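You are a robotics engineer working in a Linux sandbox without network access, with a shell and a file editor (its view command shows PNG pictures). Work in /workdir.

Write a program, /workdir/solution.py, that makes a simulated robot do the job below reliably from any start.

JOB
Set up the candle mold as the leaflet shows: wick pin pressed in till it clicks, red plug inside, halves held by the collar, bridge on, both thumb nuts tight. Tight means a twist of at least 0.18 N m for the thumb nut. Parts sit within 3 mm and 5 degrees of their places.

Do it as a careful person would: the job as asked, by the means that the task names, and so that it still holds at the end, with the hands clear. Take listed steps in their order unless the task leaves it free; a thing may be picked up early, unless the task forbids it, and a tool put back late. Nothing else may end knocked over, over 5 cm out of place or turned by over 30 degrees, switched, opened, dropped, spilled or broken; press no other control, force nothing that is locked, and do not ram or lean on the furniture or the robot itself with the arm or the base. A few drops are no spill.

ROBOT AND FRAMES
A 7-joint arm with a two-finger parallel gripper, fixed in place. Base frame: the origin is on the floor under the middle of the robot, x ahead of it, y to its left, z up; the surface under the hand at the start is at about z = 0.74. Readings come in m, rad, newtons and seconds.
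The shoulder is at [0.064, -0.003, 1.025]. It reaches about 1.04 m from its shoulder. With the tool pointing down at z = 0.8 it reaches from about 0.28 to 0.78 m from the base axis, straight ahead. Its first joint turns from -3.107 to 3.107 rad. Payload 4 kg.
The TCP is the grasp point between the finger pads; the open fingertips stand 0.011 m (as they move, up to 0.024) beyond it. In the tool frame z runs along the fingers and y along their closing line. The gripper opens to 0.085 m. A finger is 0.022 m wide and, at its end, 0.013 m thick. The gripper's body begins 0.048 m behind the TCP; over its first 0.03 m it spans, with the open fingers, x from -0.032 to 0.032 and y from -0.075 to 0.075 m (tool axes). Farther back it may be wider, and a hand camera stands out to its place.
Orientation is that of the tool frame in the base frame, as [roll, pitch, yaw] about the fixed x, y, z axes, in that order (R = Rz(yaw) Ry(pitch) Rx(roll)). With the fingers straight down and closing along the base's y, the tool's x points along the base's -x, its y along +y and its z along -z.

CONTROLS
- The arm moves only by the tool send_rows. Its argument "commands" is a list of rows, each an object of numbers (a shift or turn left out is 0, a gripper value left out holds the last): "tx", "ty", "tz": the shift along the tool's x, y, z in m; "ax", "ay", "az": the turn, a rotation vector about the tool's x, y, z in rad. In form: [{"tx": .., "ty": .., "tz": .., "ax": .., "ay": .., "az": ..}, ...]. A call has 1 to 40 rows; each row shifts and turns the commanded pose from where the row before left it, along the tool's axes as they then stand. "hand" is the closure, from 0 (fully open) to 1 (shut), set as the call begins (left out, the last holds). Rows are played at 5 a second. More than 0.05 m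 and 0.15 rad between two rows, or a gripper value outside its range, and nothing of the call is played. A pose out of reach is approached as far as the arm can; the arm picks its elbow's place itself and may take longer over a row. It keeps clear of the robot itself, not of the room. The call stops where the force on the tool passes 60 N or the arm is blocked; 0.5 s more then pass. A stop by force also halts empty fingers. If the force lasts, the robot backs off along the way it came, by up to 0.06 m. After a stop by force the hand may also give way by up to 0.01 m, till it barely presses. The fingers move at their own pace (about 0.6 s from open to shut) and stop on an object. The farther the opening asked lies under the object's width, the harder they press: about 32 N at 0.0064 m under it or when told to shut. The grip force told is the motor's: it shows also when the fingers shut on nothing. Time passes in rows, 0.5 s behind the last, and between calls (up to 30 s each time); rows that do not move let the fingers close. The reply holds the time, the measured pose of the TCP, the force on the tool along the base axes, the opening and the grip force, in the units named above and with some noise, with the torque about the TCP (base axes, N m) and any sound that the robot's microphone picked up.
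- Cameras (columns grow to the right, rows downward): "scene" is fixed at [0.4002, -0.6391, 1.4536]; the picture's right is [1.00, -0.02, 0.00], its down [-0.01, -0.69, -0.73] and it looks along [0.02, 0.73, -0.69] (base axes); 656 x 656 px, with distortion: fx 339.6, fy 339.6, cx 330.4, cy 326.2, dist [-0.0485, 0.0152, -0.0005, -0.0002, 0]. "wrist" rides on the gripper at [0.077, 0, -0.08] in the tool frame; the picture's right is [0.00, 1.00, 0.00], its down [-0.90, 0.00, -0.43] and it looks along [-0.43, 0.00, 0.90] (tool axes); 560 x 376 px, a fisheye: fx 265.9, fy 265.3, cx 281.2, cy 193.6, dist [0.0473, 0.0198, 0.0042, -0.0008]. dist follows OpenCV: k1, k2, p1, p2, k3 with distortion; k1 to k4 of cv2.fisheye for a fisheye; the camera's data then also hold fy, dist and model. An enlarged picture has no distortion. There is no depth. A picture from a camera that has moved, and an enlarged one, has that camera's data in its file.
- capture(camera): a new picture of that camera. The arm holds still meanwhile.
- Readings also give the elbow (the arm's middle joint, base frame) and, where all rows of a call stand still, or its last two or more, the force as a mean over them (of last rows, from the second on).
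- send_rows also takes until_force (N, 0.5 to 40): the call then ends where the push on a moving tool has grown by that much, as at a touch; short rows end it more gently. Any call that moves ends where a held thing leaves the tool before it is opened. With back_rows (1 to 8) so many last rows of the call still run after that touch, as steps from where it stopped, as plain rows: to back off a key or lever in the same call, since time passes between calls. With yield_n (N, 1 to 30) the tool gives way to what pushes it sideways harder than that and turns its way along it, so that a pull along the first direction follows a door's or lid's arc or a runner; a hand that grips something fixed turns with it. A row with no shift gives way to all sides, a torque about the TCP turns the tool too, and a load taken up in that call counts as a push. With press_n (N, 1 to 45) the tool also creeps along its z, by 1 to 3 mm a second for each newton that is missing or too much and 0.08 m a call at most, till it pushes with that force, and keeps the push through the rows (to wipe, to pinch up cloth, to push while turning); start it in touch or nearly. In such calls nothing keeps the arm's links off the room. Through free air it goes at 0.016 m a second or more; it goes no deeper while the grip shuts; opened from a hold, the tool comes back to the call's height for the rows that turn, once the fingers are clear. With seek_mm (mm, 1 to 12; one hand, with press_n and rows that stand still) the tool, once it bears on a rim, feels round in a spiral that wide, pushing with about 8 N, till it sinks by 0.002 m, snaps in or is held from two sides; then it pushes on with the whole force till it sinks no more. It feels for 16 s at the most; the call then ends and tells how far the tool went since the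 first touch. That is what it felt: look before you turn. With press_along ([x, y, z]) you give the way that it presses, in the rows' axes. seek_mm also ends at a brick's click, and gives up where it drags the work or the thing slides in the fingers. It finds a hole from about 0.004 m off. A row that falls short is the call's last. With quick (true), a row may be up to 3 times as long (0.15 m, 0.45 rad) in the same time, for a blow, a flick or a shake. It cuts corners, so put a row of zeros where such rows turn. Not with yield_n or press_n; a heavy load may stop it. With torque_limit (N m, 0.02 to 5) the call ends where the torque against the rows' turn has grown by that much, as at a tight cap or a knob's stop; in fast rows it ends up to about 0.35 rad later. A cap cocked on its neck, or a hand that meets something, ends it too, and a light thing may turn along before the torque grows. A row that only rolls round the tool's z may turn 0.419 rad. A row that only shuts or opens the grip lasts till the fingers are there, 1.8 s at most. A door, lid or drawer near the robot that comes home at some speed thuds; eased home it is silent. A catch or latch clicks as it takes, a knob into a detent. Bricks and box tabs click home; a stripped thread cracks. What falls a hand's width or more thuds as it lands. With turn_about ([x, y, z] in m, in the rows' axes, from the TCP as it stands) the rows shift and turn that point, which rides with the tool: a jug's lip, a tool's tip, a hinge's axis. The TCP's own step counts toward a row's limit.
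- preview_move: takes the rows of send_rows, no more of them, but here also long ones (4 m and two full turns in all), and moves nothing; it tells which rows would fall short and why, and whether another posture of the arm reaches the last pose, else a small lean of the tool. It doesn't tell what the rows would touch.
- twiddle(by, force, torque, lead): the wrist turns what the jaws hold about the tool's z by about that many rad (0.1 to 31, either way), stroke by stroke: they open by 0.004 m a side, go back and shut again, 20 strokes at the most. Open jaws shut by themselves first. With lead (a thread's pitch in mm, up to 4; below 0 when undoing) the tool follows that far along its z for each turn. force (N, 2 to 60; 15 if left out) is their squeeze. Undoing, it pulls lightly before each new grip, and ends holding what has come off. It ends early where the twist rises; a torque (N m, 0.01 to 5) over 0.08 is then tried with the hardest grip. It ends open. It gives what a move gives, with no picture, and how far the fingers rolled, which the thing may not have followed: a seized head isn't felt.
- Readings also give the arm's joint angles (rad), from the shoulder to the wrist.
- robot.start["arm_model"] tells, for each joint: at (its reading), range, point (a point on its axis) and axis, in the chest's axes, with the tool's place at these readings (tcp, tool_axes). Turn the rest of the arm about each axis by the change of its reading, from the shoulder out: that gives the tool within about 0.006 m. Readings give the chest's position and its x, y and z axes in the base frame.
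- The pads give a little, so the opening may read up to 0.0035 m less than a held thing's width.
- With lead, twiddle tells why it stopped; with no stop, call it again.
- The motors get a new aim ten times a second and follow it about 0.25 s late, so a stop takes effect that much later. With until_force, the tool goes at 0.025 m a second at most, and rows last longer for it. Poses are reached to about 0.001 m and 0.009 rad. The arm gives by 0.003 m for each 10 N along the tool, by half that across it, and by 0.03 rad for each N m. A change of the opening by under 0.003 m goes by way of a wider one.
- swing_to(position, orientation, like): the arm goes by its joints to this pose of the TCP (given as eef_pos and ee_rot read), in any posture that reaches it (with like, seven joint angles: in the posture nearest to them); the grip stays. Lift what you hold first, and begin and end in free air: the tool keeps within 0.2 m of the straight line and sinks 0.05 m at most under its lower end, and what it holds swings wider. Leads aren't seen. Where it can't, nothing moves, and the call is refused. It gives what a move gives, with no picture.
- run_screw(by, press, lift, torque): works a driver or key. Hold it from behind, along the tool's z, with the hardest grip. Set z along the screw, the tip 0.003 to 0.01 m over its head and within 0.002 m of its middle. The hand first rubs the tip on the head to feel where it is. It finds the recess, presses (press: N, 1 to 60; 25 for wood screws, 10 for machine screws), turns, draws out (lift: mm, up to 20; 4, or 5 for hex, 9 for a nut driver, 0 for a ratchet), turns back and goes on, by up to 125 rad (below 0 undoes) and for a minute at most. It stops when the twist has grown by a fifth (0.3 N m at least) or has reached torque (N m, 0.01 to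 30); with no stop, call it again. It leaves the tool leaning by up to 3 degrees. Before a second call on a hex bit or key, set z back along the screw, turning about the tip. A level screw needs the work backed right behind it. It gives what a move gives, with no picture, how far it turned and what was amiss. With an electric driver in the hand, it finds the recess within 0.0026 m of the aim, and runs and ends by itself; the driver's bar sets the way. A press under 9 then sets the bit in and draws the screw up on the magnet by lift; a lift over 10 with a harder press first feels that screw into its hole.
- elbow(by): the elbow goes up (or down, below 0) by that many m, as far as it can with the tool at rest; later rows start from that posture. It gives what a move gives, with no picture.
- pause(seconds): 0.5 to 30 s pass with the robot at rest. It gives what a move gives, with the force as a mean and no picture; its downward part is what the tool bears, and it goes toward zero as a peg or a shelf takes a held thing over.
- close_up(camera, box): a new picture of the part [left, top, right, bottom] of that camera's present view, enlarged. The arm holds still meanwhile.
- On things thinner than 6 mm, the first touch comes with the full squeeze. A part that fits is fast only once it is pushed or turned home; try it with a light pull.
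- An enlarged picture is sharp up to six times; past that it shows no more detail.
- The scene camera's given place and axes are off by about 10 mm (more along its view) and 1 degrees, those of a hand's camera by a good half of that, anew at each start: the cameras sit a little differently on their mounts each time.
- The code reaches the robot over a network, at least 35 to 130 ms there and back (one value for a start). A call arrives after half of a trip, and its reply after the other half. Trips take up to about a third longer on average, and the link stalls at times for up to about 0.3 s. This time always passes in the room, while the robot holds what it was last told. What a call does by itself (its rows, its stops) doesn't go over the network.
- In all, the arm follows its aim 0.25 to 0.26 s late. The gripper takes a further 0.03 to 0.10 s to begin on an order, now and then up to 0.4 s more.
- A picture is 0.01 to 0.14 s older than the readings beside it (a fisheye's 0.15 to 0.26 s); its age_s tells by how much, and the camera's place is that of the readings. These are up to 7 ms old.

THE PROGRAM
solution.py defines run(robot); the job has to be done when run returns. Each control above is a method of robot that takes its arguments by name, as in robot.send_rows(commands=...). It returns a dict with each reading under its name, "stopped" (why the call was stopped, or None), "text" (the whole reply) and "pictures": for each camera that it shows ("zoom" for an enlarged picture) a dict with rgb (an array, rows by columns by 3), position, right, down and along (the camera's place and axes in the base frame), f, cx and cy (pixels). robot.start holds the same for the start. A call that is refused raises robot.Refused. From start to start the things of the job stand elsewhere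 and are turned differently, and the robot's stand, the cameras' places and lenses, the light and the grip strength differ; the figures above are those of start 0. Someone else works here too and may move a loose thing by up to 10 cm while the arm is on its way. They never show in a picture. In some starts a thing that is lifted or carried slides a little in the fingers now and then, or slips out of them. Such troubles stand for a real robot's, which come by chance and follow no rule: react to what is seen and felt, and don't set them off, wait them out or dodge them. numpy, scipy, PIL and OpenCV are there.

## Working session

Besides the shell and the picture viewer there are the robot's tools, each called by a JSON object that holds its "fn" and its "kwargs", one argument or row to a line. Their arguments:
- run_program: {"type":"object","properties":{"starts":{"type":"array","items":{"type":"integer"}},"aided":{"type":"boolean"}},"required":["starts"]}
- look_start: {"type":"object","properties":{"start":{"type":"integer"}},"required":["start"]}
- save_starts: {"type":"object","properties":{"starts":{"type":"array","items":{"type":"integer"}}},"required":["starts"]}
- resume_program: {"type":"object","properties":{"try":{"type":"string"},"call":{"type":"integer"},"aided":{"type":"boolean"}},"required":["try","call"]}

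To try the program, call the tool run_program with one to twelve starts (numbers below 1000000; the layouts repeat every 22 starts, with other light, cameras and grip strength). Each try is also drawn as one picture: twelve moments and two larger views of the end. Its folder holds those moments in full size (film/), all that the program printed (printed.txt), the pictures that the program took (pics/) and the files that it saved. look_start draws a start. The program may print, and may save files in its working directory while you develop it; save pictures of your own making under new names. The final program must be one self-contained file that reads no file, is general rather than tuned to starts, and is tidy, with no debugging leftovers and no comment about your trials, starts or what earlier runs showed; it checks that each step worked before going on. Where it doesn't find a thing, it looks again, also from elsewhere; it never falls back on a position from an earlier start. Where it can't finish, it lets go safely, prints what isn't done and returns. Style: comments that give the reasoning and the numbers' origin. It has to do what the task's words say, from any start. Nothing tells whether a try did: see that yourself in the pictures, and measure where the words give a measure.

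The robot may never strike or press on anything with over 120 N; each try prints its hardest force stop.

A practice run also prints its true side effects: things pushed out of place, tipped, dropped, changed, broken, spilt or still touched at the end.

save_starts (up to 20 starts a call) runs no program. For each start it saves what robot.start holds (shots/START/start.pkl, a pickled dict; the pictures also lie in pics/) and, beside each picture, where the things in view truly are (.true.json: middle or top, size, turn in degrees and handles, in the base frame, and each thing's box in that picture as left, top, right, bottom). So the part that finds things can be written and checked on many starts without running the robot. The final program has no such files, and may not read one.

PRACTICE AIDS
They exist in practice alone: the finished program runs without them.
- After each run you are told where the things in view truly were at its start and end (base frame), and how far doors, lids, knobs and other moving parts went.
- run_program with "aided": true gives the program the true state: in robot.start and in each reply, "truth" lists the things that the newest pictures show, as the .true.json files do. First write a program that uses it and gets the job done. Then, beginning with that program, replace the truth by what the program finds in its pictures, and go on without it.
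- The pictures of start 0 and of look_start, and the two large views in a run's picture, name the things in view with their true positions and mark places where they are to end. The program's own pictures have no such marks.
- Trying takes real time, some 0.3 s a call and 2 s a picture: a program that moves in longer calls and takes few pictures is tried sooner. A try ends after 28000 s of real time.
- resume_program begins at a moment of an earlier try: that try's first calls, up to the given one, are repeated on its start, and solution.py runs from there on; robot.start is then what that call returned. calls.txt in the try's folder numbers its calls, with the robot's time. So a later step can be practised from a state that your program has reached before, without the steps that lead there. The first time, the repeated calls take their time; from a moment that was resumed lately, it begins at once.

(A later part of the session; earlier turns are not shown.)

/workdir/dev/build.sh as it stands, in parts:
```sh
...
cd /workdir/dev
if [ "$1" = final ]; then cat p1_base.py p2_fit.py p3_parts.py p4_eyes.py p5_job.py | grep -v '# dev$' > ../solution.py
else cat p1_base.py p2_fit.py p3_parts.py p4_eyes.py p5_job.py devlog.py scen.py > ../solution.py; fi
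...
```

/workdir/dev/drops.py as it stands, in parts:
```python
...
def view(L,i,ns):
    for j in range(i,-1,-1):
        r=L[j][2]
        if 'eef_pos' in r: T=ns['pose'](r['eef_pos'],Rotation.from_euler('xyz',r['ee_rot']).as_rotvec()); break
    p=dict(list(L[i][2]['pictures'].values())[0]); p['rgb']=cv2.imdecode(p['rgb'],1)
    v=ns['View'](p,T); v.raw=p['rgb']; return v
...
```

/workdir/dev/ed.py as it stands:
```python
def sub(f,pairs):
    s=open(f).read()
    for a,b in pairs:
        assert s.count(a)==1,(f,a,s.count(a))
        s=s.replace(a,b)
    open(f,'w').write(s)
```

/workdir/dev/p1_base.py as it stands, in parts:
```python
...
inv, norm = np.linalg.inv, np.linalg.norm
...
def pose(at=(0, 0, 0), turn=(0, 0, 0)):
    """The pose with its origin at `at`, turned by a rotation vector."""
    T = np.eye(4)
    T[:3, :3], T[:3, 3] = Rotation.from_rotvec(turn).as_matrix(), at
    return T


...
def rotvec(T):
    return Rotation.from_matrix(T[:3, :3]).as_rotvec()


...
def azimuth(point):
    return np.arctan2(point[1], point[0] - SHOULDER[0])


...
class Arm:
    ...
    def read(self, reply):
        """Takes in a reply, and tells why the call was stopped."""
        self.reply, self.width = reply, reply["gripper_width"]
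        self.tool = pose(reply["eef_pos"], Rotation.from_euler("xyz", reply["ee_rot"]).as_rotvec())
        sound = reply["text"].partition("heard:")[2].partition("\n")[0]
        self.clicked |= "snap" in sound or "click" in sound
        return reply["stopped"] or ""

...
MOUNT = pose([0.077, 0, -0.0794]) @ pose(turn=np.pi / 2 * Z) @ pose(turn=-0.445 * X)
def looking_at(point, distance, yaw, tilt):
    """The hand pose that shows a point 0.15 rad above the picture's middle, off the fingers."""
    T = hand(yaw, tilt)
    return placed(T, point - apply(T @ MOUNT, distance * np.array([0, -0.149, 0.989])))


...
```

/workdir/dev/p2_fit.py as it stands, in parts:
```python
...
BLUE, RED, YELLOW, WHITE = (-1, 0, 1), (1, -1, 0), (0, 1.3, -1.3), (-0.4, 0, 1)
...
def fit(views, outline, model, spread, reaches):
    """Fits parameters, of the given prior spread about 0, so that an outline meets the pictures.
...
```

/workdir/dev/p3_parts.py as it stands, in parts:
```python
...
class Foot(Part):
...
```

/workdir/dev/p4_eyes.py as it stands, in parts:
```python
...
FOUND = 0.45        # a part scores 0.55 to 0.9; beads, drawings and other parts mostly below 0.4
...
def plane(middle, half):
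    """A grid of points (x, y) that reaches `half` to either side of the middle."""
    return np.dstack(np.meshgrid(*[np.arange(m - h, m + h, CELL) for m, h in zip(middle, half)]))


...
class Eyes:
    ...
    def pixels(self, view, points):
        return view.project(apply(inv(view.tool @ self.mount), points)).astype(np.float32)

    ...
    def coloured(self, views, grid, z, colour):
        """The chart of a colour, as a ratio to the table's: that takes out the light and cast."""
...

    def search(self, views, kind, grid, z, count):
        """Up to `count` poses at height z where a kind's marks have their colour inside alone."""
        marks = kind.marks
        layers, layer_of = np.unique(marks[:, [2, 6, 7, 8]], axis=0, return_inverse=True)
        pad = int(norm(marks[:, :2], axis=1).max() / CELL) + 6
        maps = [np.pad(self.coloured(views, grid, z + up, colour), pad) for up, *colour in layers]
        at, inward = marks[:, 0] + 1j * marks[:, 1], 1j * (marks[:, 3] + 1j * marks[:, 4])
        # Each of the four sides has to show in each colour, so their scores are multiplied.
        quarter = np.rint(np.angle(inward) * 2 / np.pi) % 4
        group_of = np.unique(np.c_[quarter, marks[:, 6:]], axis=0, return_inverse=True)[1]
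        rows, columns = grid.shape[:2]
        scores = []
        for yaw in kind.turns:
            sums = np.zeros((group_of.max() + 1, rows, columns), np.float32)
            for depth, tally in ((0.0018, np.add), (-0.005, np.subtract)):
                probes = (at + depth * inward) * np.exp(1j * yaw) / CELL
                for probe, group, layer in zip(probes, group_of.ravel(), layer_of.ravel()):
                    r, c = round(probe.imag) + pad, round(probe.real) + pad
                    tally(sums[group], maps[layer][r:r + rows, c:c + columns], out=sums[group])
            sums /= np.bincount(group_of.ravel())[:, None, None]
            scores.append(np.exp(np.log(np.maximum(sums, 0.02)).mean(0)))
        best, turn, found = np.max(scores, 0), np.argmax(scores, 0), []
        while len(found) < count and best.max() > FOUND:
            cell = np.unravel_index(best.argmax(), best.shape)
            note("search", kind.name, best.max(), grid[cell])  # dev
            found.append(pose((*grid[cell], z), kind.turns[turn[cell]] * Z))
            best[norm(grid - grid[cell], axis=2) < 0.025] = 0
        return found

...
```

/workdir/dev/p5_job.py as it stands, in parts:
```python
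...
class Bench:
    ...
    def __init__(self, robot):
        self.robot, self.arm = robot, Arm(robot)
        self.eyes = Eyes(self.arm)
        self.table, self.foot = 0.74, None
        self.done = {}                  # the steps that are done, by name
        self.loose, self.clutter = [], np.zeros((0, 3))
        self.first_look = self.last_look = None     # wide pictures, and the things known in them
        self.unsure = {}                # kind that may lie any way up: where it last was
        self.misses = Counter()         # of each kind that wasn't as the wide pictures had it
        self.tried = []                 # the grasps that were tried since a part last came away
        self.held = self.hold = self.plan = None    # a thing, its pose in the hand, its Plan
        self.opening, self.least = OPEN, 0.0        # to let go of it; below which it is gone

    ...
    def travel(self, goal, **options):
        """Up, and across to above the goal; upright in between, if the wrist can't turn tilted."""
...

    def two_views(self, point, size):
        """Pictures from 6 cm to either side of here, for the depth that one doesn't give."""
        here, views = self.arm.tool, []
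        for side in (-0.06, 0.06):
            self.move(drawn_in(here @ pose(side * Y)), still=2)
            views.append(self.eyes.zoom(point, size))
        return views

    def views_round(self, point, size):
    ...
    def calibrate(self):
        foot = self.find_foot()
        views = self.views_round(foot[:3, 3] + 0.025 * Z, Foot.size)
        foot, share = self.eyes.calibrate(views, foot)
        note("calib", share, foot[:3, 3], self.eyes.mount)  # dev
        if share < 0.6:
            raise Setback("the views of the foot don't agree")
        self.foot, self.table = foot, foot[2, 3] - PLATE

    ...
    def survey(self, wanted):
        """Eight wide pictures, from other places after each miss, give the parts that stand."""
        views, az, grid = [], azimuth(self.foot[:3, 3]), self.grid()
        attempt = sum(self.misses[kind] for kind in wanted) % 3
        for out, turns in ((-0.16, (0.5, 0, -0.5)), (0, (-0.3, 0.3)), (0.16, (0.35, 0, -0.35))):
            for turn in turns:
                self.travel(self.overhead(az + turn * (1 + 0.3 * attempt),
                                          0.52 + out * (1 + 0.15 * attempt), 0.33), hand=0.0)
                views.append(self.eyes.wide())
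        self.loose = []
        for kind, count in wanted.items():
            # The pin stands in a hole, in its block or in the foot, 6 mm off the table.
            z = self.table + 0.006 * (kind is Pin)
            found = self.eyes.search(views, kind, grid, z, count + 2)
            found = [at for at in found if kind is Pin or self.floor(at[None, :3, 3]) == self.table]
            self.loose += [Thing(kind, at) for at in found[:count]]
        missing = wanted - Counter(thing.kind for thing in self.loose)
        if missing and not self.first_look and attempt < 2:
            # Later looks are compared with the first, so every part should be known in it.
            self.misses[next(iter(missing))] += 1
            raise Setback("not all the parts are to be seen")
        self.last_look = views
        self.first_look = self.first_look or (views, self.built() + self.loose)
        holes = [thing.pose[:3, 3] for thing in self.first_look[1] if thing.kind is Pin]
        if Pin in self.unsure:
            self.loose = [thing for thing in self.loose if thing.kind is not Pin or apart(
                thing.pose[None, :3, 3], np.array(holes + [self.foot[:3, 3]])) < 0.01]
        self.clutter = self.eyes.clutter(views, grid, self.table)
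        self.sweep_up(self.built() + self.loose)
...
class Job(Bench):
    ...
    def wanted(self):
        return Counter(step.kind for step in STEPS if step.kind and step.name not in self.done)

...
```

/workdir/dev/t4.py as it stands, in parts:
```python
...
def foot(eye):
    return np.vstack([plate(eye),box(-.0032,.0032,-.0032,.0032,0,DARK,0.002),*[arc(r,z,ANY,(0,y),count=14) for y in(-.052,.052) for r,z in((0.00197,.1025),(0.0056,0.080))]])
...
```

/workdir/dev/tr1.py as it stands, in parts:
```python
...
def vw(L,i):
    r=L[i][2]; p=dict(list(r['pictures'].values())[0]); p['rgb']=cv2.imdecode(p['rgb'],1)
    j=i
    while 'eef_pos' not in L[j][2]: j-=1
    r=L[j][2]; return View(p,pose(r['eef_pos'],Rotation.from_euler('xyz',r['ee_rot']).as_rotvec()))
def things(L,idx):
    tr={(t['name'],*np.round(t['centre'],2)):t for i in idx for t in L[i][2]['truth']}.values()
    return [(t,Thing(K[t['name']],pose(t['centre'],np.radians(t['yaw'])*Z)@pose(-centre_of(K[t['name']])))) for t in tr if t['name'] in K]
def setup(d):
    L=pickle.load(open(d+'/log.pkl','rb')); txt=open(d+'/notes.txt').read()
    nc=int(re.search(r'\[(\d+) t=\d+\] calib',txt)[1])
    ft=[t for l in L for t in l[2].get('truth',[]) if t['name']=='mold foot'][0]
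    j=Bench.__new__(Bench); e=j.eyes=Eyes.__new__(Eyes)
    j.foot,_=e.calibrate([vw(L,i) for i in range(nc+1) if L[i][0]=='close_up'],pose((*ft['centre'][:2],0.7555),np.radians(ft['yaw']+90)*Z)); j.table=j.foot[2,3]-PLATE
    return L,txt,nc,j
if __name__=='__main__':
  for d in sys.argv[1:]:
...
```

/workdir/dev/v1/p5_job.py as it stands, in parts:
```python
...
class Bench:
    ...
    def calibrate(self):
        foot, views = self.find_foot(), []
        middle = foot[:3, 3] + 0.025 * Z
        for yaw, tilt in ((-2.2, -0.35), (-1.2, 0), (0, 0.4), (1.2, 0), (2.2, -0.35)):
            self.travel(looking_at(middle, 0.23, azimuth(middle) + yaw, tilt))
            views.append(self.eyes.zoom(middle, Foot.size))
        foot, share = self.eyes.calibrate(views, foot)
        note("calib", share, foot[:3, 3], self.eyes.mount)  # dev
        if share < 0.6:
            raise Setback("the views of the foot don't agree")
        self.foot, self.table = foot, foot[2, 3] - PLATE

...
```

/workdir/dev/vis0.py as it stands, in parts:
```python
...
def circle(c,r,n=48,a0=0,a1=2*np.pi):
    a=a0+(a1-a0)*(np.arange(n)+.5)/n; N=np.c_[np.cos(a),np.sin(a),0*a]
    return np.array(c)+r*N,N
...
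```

View /tmp/m.png

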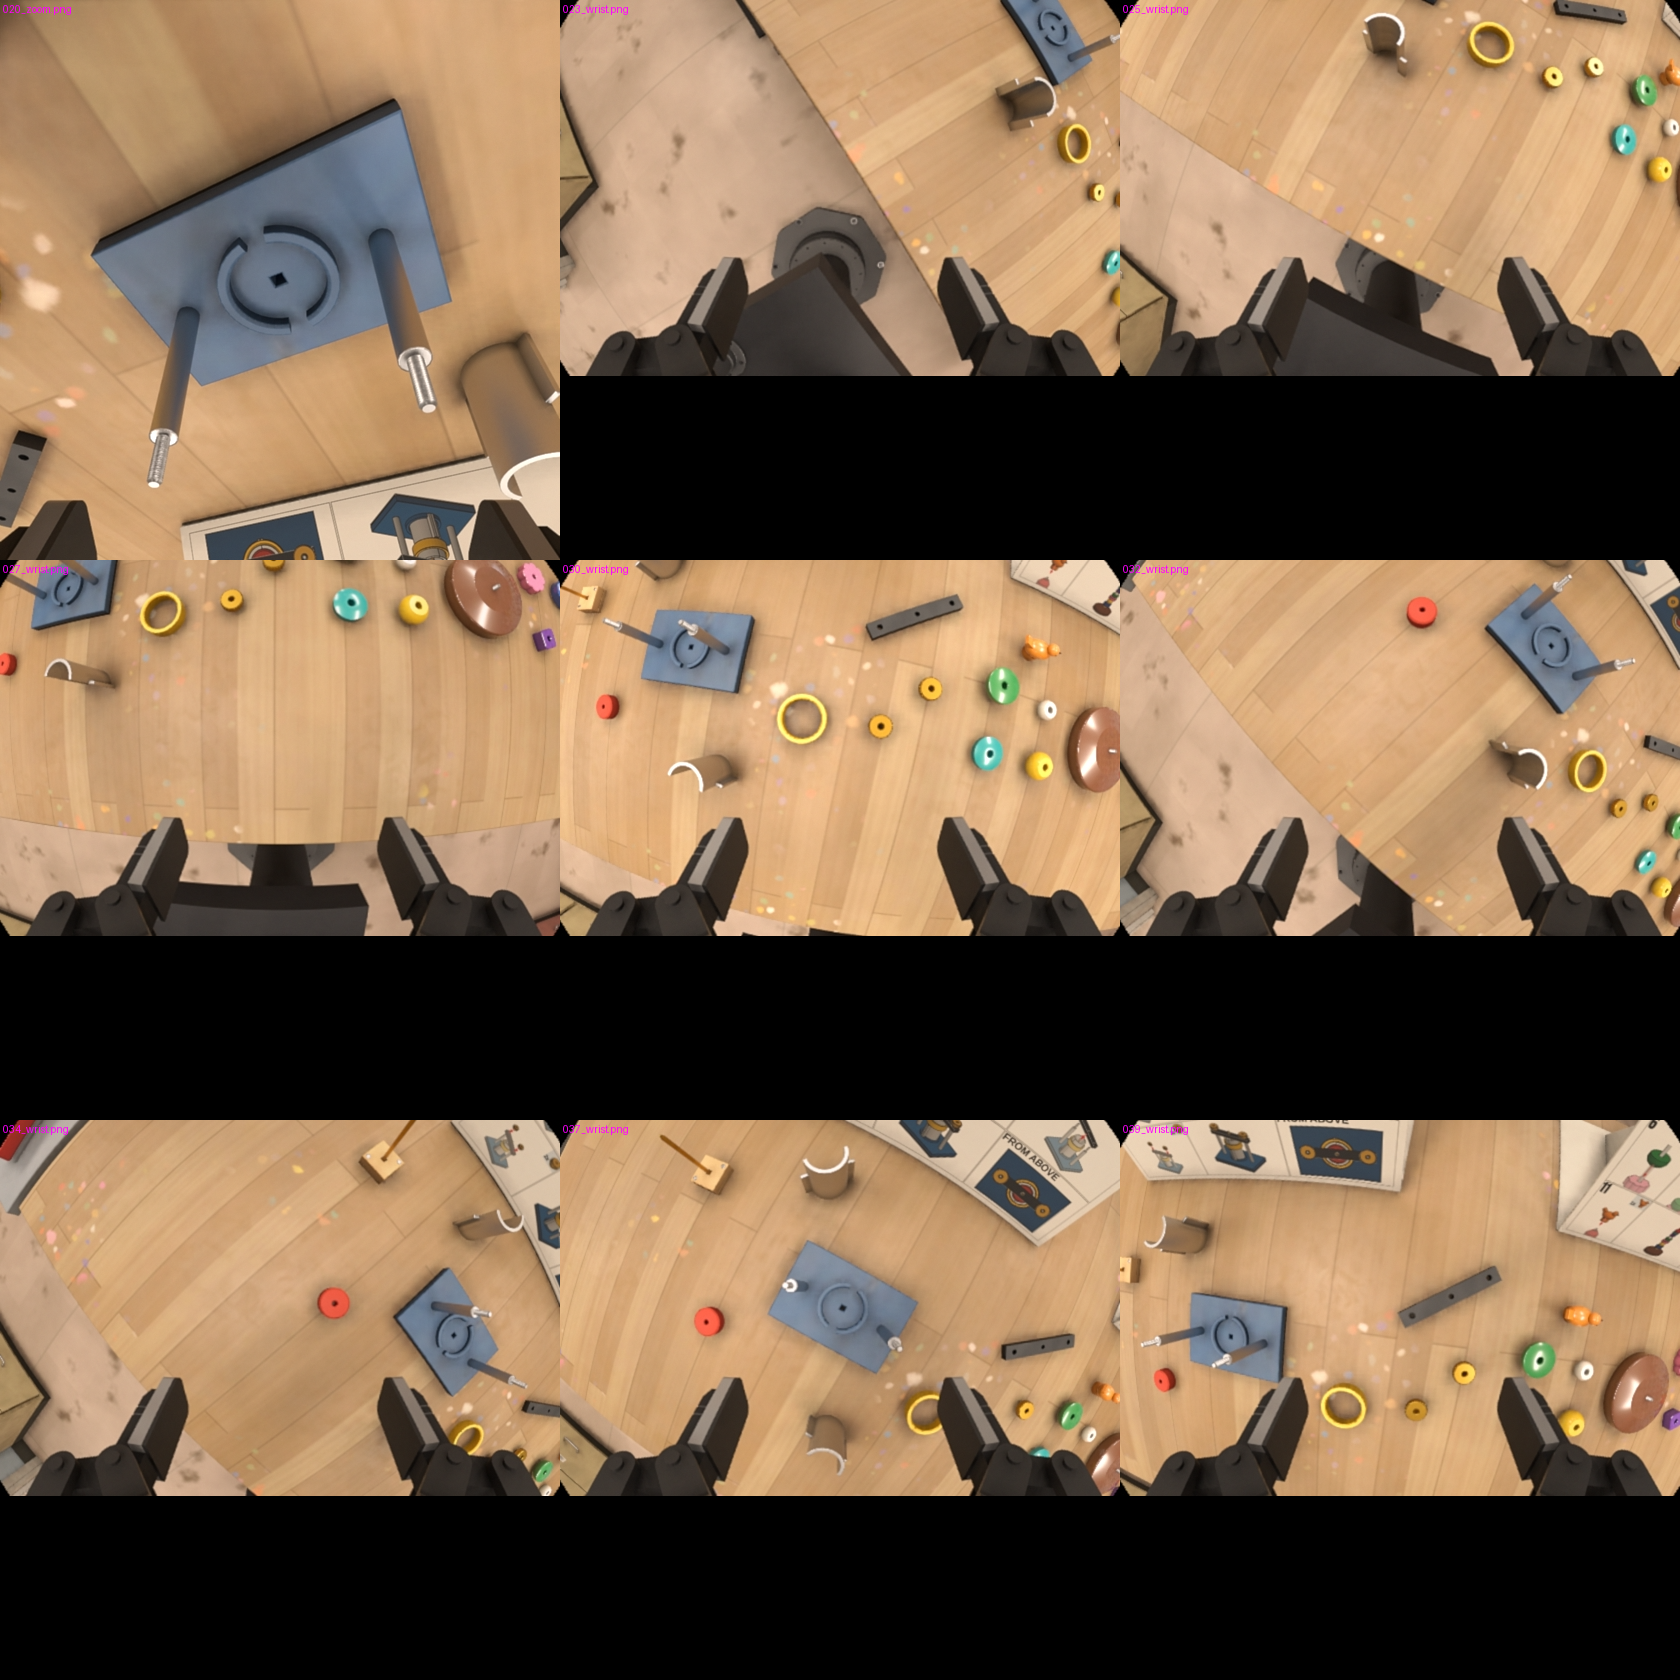

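```bash
cd /workdir/dev; cat > s1.py <<'E'
import sys
exec(open('tr1.py').read().split("if __name__")[0])
d='/workdir/runs/'+sys.argv[1]; L,txt,nc,j=setup(d)
caps=[i for i in range(nc,len(L)) if L[i][0]=='capture'][:8]
views=[vw(L,i) for i in caps]
print(j.eyes.mount, views[0].focal, views[0].middle, views[0].fisheye)
grid=plane((0.63,j.foot[1,3]),(0.22,0.33))
out=[]
for z,c in((.08,WHITE),(.013,YELLOW),(.0154,RED)):
    m=j.eyes.coloured(views,grid,j.table+z,c); out.append(m)
im=np.hstack(out); cv2.imwrite('/tmp/m.png',cv2.resize((im*255).clip(0,255).astype(np.uint8),None,None,2,2,cv2.INTER_NEAREST))
# single views, rectified at z=.08
rows=[]
for t,x in things(L,caps):
    if x.kind not in (Half,Nut): continue
    z=.08 if x.kind is Half else .016
    g=np.dstack(np.meshgrid(*[np.arange(m-.04,m+.04,.0004)[:200] for m in x.pose[:2,3]])); P=np.dstack([g,np.full(g.shape[:2],j.table+z)])
    row=[]
    for v in views:
        a=cv2.remap(v.rgb,j.eyes.pixels(v,P),None,cv2.INTER_LINEAR).clip(0,255).astype(np.uint8)[...,::-1].copy()
        cv2.circle(a,(100,100),int((.021 if x.kind is Half else .0135)/.0004),(0,255,0),1); row.append(a)
    rows.append(np.hstack(row))
cv2.imwrite('/tmp/m2.png',np.vstack(rows))
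E
python3 s1.py 040_start177
```

```text
[[-0.016 -0.901 -0.434  0.078]
 [ 1.    -0.014 -0.01   0.001]
 [ 0.003 -0.434  0.901 -0.073]
 [ 0.     0.     0.     1.   ]] [265.9 265.3] [281.2 193.6] [ 0.047  0.02   0.004 -0.001]
```

View /tmp/m.png

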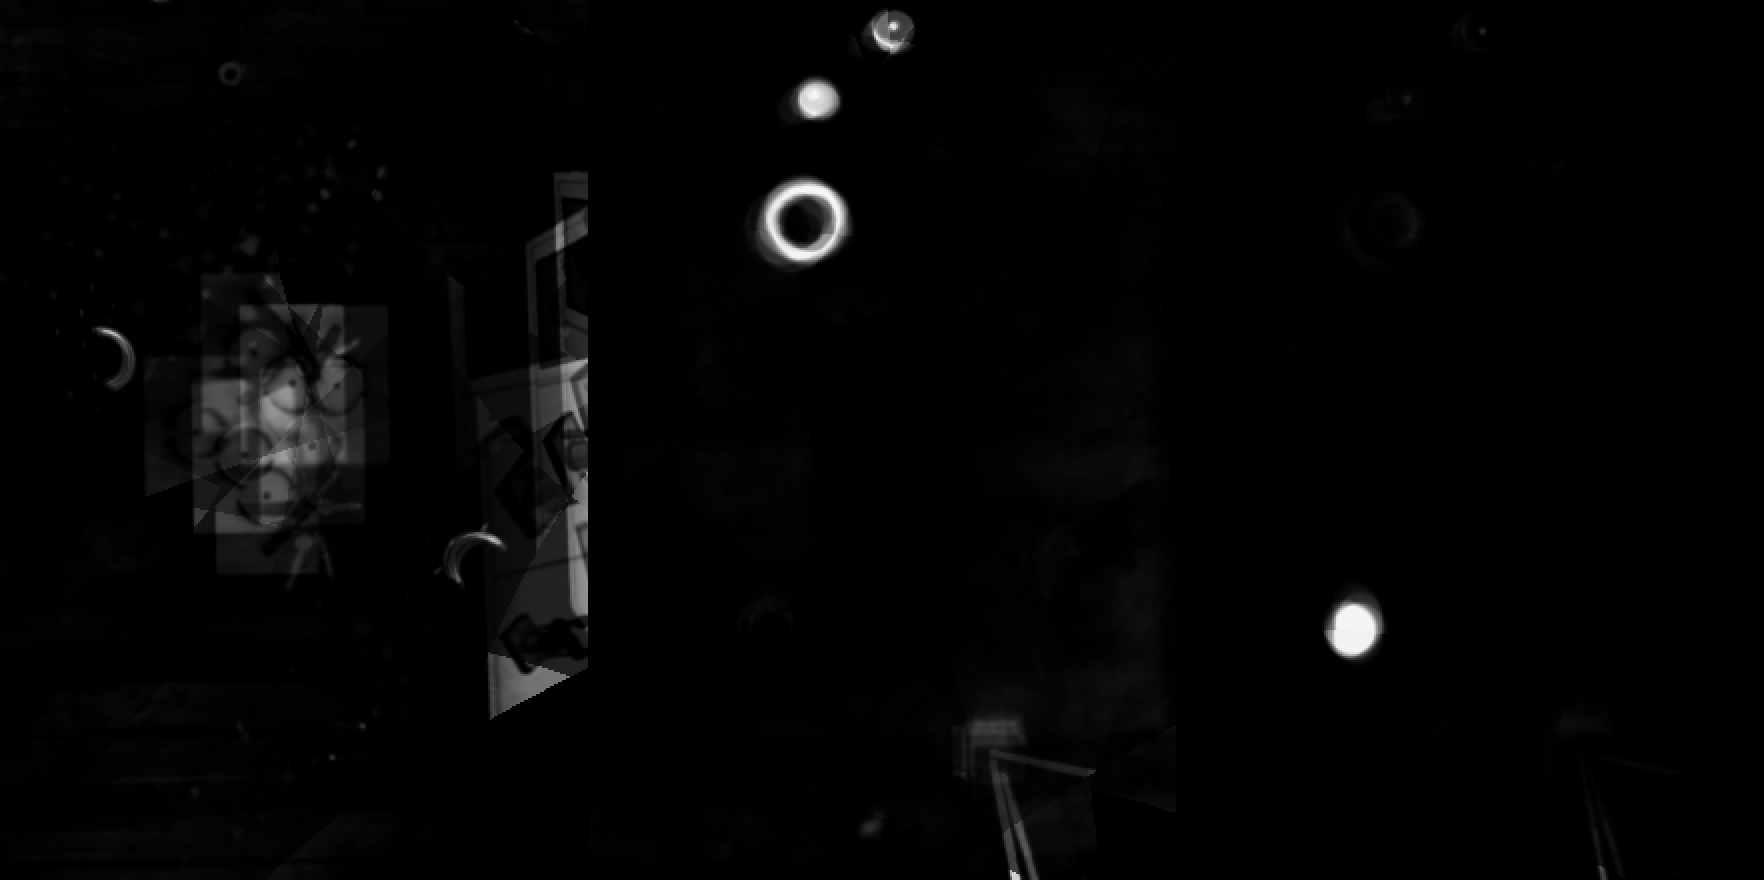

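View /tmp/m2.png

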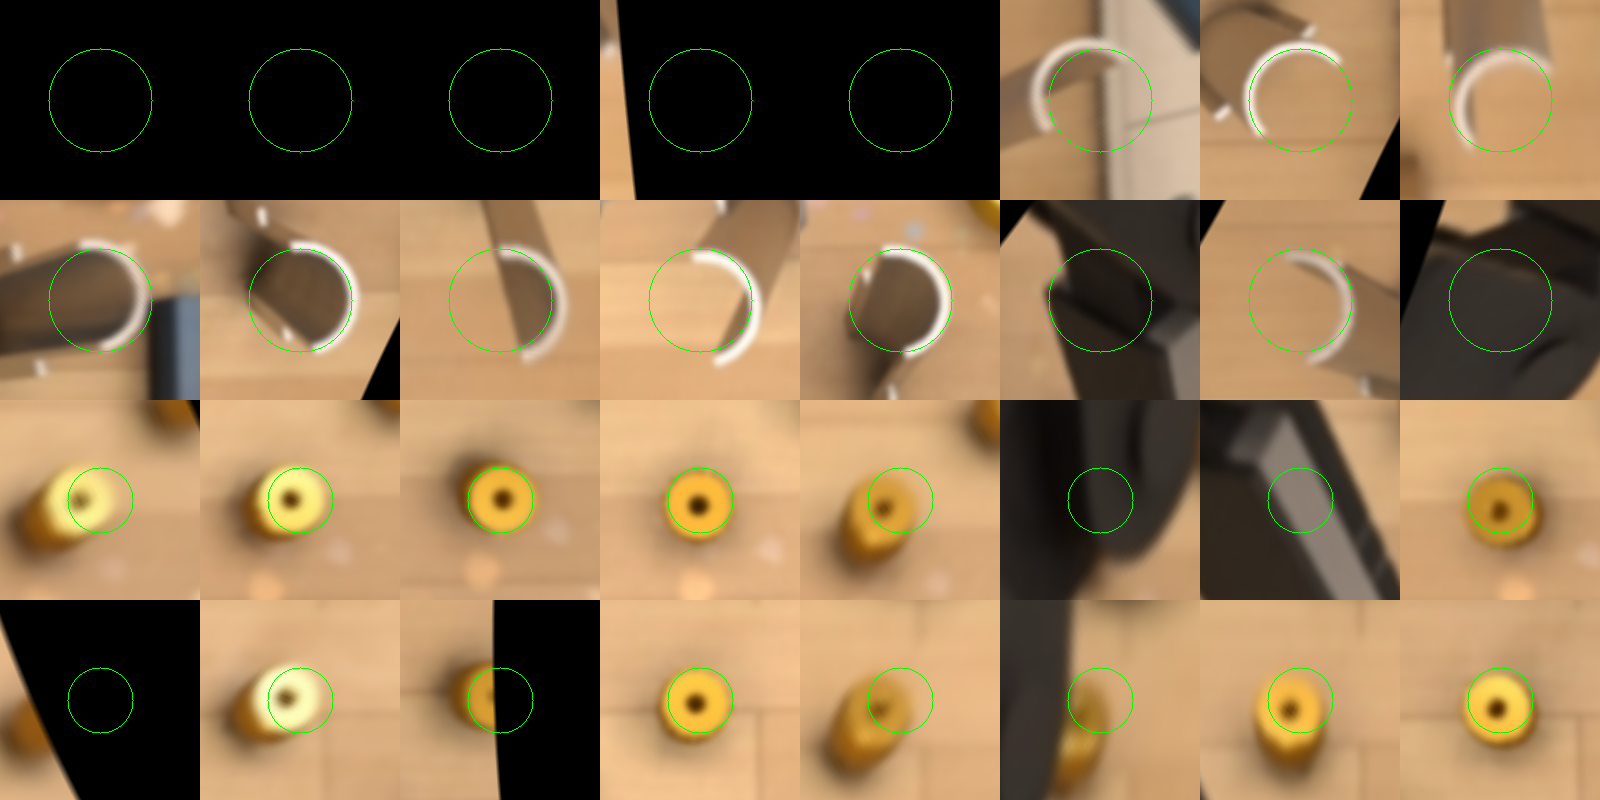

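```bash
cd /workdir/dev; cat > s2.py <<'E'
import sys,copy
exec(open('tr1.py').read().split("if __name__")[0])
from multiprocessing import Pool
def one(d):
  try:
    L,txt,nc,j=setup(d)
    caps=[i for i in range(nc,len(L)) if L[i][0]=='capture'][:8]
    views=[vw(L,i) for i in caps]; e=j.eyes
    dm=inv(MOUNT)@e.mount
    f0=views[0].focal.copy(); k0=np.array(views[0].fisheye)
    out='%s mount %s %s f %.1f '%(d[-12:],(dm[:3,3]*1e3).round(1),(rotvec(dm)*1e3).round(0),f0[0])
    for name,spread in(('none',[1e-9]*6+[0,0]),('mount',[.008]*3+[.012]*3+[0,0]),('f',[0]*6+[.03,0]),('all',[.008]*3+[.012]*3+[.03,.05])):
        def model(x,view):
            view.focal=f0*(1+x[6]); view.fisheye=k0+[x[7],0,0,0]
            return inv(view.tool@e.mount@pose(x[:3],x[3:6]))@j.foot
        x,share=fit(views,Foot.plate,model,spread,(.008,.005,.003,.002))
        out+='| %s %.2f %s '%(name,share,(x[np.array(spread)>1e-8]*1e3).round(0).astype(int))
    sc=re.findall(r'search mold half ([\d.]+)',txt)[:2] or re.findall(r'search half ([\d.]+)',txt)[:2]
    return out+str(sc)
  except Exception as ex: return d+repr(ex)
if __name__=='__main__':
    ds=sorted(glob.glob('/workdir/runs/040_*'))+sorted(glob.glob('/workdir/runs/039_*'))+sorted(glob.glob('/workdir/runs/038_*'))
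    with Pool(4) as p:
        for r in p.imap(one,ds): print(r,flush=True)
E
nproc; time python3 s2.py
```

```text
2
040_start174 mount [-3.9  1.4  0.4] [-4.  2. -5.] f 265.9 | none 0.51 [] | mount 0.68 [ 1  1  0  1 -3  1] | f 0.51 [0] | all 0.67 [ 1  1  1  1 -3  1 -3  2] ['0.809', '0.786']
040_start175 mount [-2.2  1.6  6.3] [  3. -14.   1.] f 265.9 | none 0.25 [] | mount 0.58 [ 1  2  0  3 -2  1] | f 0.27 [0] | all 0.65 [  2  -1 -16  -6  -3   1  55 -31] ['0.818', '0.636']
040_start176 mount [-1.  -1.5 -6.1] [10. -3. -2.] f 265.9 | none 0.50 [] | mount 0.75 [ 1  1  1  2 -1  1] | f 0.52 [1] | all 0.76 [  1   0  -8  -2  -1   1  26 -14] ['0.759', '0.717']
040_start177 mount [ 1.  -4.1  5.5] [ -4. -10.  14.] f 265.9 | none 0.01 [] | mount 0.38 [  0   1   0   3   9 -12] | f 0.13 [-9] | all 0.43 [ -1  -1 -14  -4   9 -12  48 -25] []
040_start178 mount [ 5.7 -0.3 -0.1] [-2.  1. 12.] f 265.9 | none 0.28 [] | mount 0.60 [ 1  1  0  3 -2  0] | f 0.42 [-2] | all 0.63 [  1   0   5   2  -1   0 -13   3] ['0.757', '0.748']
040_start179 mount [-0.8  0.9 12.6] [11.  6. -6.] f 265.9 | none 0.18 [] | mount 0.53 [ 1  1  0  0 -6  8] | f 0.22 [-1] | all 0.54 [ 1  0 -3 -2 -6  8 11 -7] ['0.626', '0.565']
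040_start180 mount [ 4.2  1.9 -4.6] [13.  1.  8.] f 265.9 | none 0.30 [] | mount 0.70 [ 1  2  1  3 -1  0] | f 0.33 [1] | all 0.70 [ 1  1 -1  2 -1  0  6 -4] ['0.761', '0.660']
040_start181 mount [-1.6  2.4 -4.1] [ 6. -4. -4.] f 265.9 | none 0.24 [] | mount 0.62 [ 2  1  0  2 -5  6] | f 0.23 [1] | all 0.62 [ 2  1  1  3 -5  6 -3  2] ['0.627', '0.598']
039_start164 mount [-0.3  1.4 -6.5] [-5.  4. -6.] f 265.9 | none 0.23 [] | mount 0.45 [ 2  1  0  2 -4  5] | f 0.25 [-1] | all 0.45 [  2   3  20   7  -4   5 -61  30] ['0.839', '0.546']
039_start165 mount [  3.3   0.7 -12.9] [-6. -1. -6.] f 265.9 | none 0.44 [] | mount 0.59 [ 0  0  0  0 -1  2] | f 0.47 [0] | all 0.60 [ 0  0  1 -1 -1  2 -2 -1] ['0.727', '0.680']
039_start166 mount [-0.  -1.  10.7] [-6. -2. -3.] f 265.9 | none 0.24 [] | mount 0.56 [0 1 0 2 2 0] | f 0.25 [0] | all 0.56 [ 0  1 -3  1  2 -1 11 -5] ['0.746', '0.723']
039_start167 mount [-2.5  2.1 12. ] [-7. -4. -6.] f 265.9 | none 0.35 [] | mount 0.60 [ 1  0  0 -1 -1  2] | f 0.39 [1] | all 0.59 [  1   0   5   1  -1   2 -16   9] ['0.886', '0.819']
039_start168 mount [ 0.7 -6.   2.6] [-8. -4.  0.] f 265.9 | none 0.28 [] | mount 0.51 [ 2  2  0  3 -2  0] | f 0.38 [-1] | all 0.57 [  1  -1 -10  -4  -2   0  33 -20] ['0.833', '0.829']
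039_start169 mount [-1.3  0.9 -1. ] [-2.  0. 10.] f 265.9 | none 0.22 [] | mount 0.69 [ 1  1  0  1 -1  1] | f 0.27 [1] | all 0.70 [  1   0  -8  -1  -1   1  26 -12] ['0.791', '0.704']
039_start170 mount [-4.4 -4.   9.7] [ -8.  15. -12.] f 265.9 | none 0.34 [] | mount 0.63 [ 0  0  0 -1  0  1] | f 0.33 [0] | all 0.62 [  0   1   5   1   0   1 -15   8] ['0.921', '0.777']
039_start171 mount [-1.6  4.1 12.3] [2. 2. 1.] f 265.9 | none 0.46 [] | mount 0.55 [ 1  1  0  1 -1  0] | f 0.46 [0] | all 0.57 [  0   4  26  11  -1   0 -86  46] ['0.895', '0.872']
039_start172 mount [-1.8  4.3 -4.9] [ 8. -0.  1.] f 265.9 | none 0.23 [] | mount 0.56 [ 1  0  0  0 -1  3] | f 0.30 [1] | all 0.55 [  1  -2 -25  -7  -2   3  78 -37] ['0.775', '0.751']
039_start173 mount [1.7 4.7 0.6] [-4. 11.  5.] f 265.9 | none 0.36 [] | mount 0.54 [ 1  1  0  2 -2 -1] | f 0.35 [0] | all 0.53 [ 1  0 -2 -1 -2 -1  7 -5] ['0.768', '0.682']
038_start151 mount [  2.7   3.3 -11.8] [-8.  3.  1.] f 265.9 | none 0.38 [] | mount 0.53 [ 0  0  0  0 -1  0] | f 0.40 [1] | all 0.56 [ 0  1 -1  2 -1  0  2  2] ['0.767', '0.657']
038_start153 mount [-0.6  0.3 -2.8] [-6. -1.  1.] f 265.9 | none 0.31 [] | mount 0.56 [1 1 0 1 0 1] | f 0.31 [0] | all 0.56 [  1   2   4   2  -1   1 -13   7] ['0.821', '0.619']
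038_start154 mount [-12.8   2.6  -2.9] [ 3. -2. -7.] f 265.9 | none 0.24 [] | mount 0.65 [ 2  1  1  1 -3  3] | f 0.26 [1] | all 0.64 [ 2  1  0  1 -3  3  3 -2] ['0.846', '0.732']
038_start155 mount [-5.   2.3 -8.1] [-10.   2. -13.] f 265.9 | none 0.45 [] | mount 0.63 [ 1  0  0  0 -1  1] | f 0.50 [0] | all 0.64 [  1   0   6   0  -1   1 -16   6] ['0.765', '0.674']
038_start156 mount [-2.7  0.9 -9.1] [-5. -4.  0.] f 265.9 | none 0.36 [] | mount 0.56 [ 1  2  1  2  0 -2] | f 0.37 [1] | all 0.56 [ 1  1 -1  1  0 -2  5 -4] ['0.710', '0.709']
038_start157 mount [-8.2  3.7 -4.8] [ 3.  5. -9.] f 265.9 | none 0.34 [] | mount 0.57 [ 0  1  0  1 -1  3] | f 0.33 [1] | all 0.59 [ 0  0 -3 -2 -1  3 12 -8] ['0.841', '0.760']
038_start158 mount [-3.6 -3.   0.4] [  6. -12.  11.] f 265.9 | none 0.24 [] | mount 0.70 [ 1  1  1  3  0 -3] | f 0.30 [1] | all 0.72 [  1  -1 -18  -3  -1  -2  60 -29] ['0.809', '0.686']
038_start159 mount [-6.5  1.4  5.9] [ 3. -6. -2.] f 265.9 | none 0.38 [] | mount 0.77 [1 2 0 3 0 0] | f 0.40 [-1] | all 0.78 [ 1  1 -2  2  0  0  8 -5] ['0.787', '0.759']
038_start160 mount [3.5 0.5 5.4] [ 4. -5. -9.] f 265.9 | none 0.23 [] | mount 0.62 [ 1  1  0  1 -1  2] | f 0.28 [1] | all 0.64 [ 1  1 -1  1 -1  2  2  0] ['0.868', '0.794']
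038_start161 mount [-1.6 -1.6  0.2] [ -1.   1. -12.] f 265.9 | none 0.20 [] | mount 0.58 [ 2  0  0  0 -4  3] | f 0.23 [-1] | all 0.61 [  2   0  -9  -1  -4   3  26 -10] ['0.807', '0.797']
038_start162 mount [-1.7  1.5 11.3] [ 1.  4. 10.] f 265.9 | none 0.30 [] | mount 0.55 [ 1  1  0  1 -1 -2] | f 0.31 [-1] | all 0.58 [ 1  0  0 -2 -1 -2  1 -4] ['0.701', '0.699']
038_start163 mount [ 1.3 -8.3 -6.5] [-1.  7. 11.] f 265.9 | none 0.37 [] | mount 0.72 [ 2  1  0  2 -2  1] | f 0.41 [0] | all 0.74 [  2   2  14   6  -3   1 -42  21] ['0.892', '0.839']
real	0m49.621s
user	1m34.633s
sys	0m1.761s
```

```bash
cd /workdir/dev; mkdir -p v6; cp p?_*.py v6/; cat > e.py <<'E'
from ed import sub
sub('p5_job.py',[
('''    def two_views(self, point, size):
        """Pictures from 6 cm to either side of here, for the depth that one doesn't give."""
        here, views = self.arm.tool, []
        for side in (-0.06, 0.06):
''','''    def two_views(self, point, size, aside=0.06):
        """Pictures from either side of here, for the depth that one doesn't give."""
        here, views = self.arm.tool, []
        for side in (-aside, aside):
'''),
('''        views = self.views_round(foot[:3, 3] + 0.025 * Z, Foot.size)
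''','''        middle = foot[:3, 3] + 0.025 * Z
        # From all round, a roll of the camera looks like a turn of the foot; from beside, not so.
        self.travel(looking_at(middle, 0.25, azimuth(middle), 0))
        views = self.two_views(middle, Foot.size, 0.13) + self.views_round(middle, Foot.size)
'''),
('''        self.misses = Counter()         # of each kind that wasn't as the wide pictures had it
''','''        self.misses = Counter()         # of each kind that wasn't as the wide pictures had it
        self.doubts = 0                 # how many first looks didn't show every part
'''),
('''        attempt = sum(self.misses[kind] for kind in wanted) % 3
''','''        attempt = (self.doubts + sum(self.misses[kind] for kind in wanted)) % 3
'''),
('''self.eyes.search(views, kind, grid, z, count + 2)''','''self.eyes.search(views, kind, grid, z, count + 2, FOUND - 0.07 * self.doubts)'''),
('''        missing = wanted - Counter(thing.kind for thing in self.loose)
        if missing and not self.first_look and attempt < 2:
            # Later looks are compared with the first, so every part should be known in it.
            self.misses[next(iter(missing))] += 1
''','''        if len(self.loose) < sum(wanted.values()) and not self.first_look and self.doubts < 3:
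            # Later looks are compared with the first, so every part should be known in it. They
            # all stand then, so in a poor light the best scores are theirs even if they are low.
            self.doubts += 1
'''),
])
sub('p4_eyes.py',[('def search(self, views, kind, grid, z, count):','def search(self, views, kind, grid, z, count, least=FOUND):'),('best.max() > FOUND:','best.max() > least:')])
E
python3 e.py; cat scen.py; cp scen.py scen_skew.py; cat scen_gen.py
```

```text
def _scenario(rng):
    _INJ.append([[Pin.name,Half.name][rng.integers(2)],'check_foot',0,round(rng.uniform(.3,.6),2)])
    note('inject',str(_INJ))
_forced=set(); _plans=Bench.plans; _take=Bench.take
def _plans2(s,thing,own,grips,tilts,skew=0.0):
    force=thing.kind not in _forced and (thing.kind is Bridge or thing.kind in (Pin,Half) and not thing.upright())
    for p in _plans(s,thing,own,grips,tilts,skew):
        if force and (not skew or abs(tilt_of(p.pose@p.grasp,p.pose[2,:3]*0+Z))<.35): p=p._replace(room=-1,merit=-1)
        yield p
def _take2(s,plan):
    if abs(plan.swing[0,0]-1)>.01: _forced.add(plan.thing.kind); note('skewed',plan.room,plan.opening)
    _take(s,plan)
Bench.plans=_plans2; Bench.take=_take2
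class _Enough(BaseException): pass
_do=Job.do
def _do2(s,step):
    if step.kind is Nut: raise _Enough()
    _do(s,step)
Job.do=_do2
_run2=run
def run(robot):
    try: _run2(robot)
    except _Enough: print('bridge done')
def _scenario(rng):
    names=[k.name for k in (Plug,Half,Collar,Bridge,Nut)]
    for k in rng.choice(5,3,p=np.array([1.3,2,1.2,1.3,2.2])/8):
        ph=[('check_foot',0),('check_foot',1),('present',2),('present',3),('bring',0)][rng.choice(5,p=[.35,.3,.2,.08,.07])]
        _INJ.append([names[k],*ph,round(rng.uniform(.5,1),2)])
    note('inject',str(_INJ))
```

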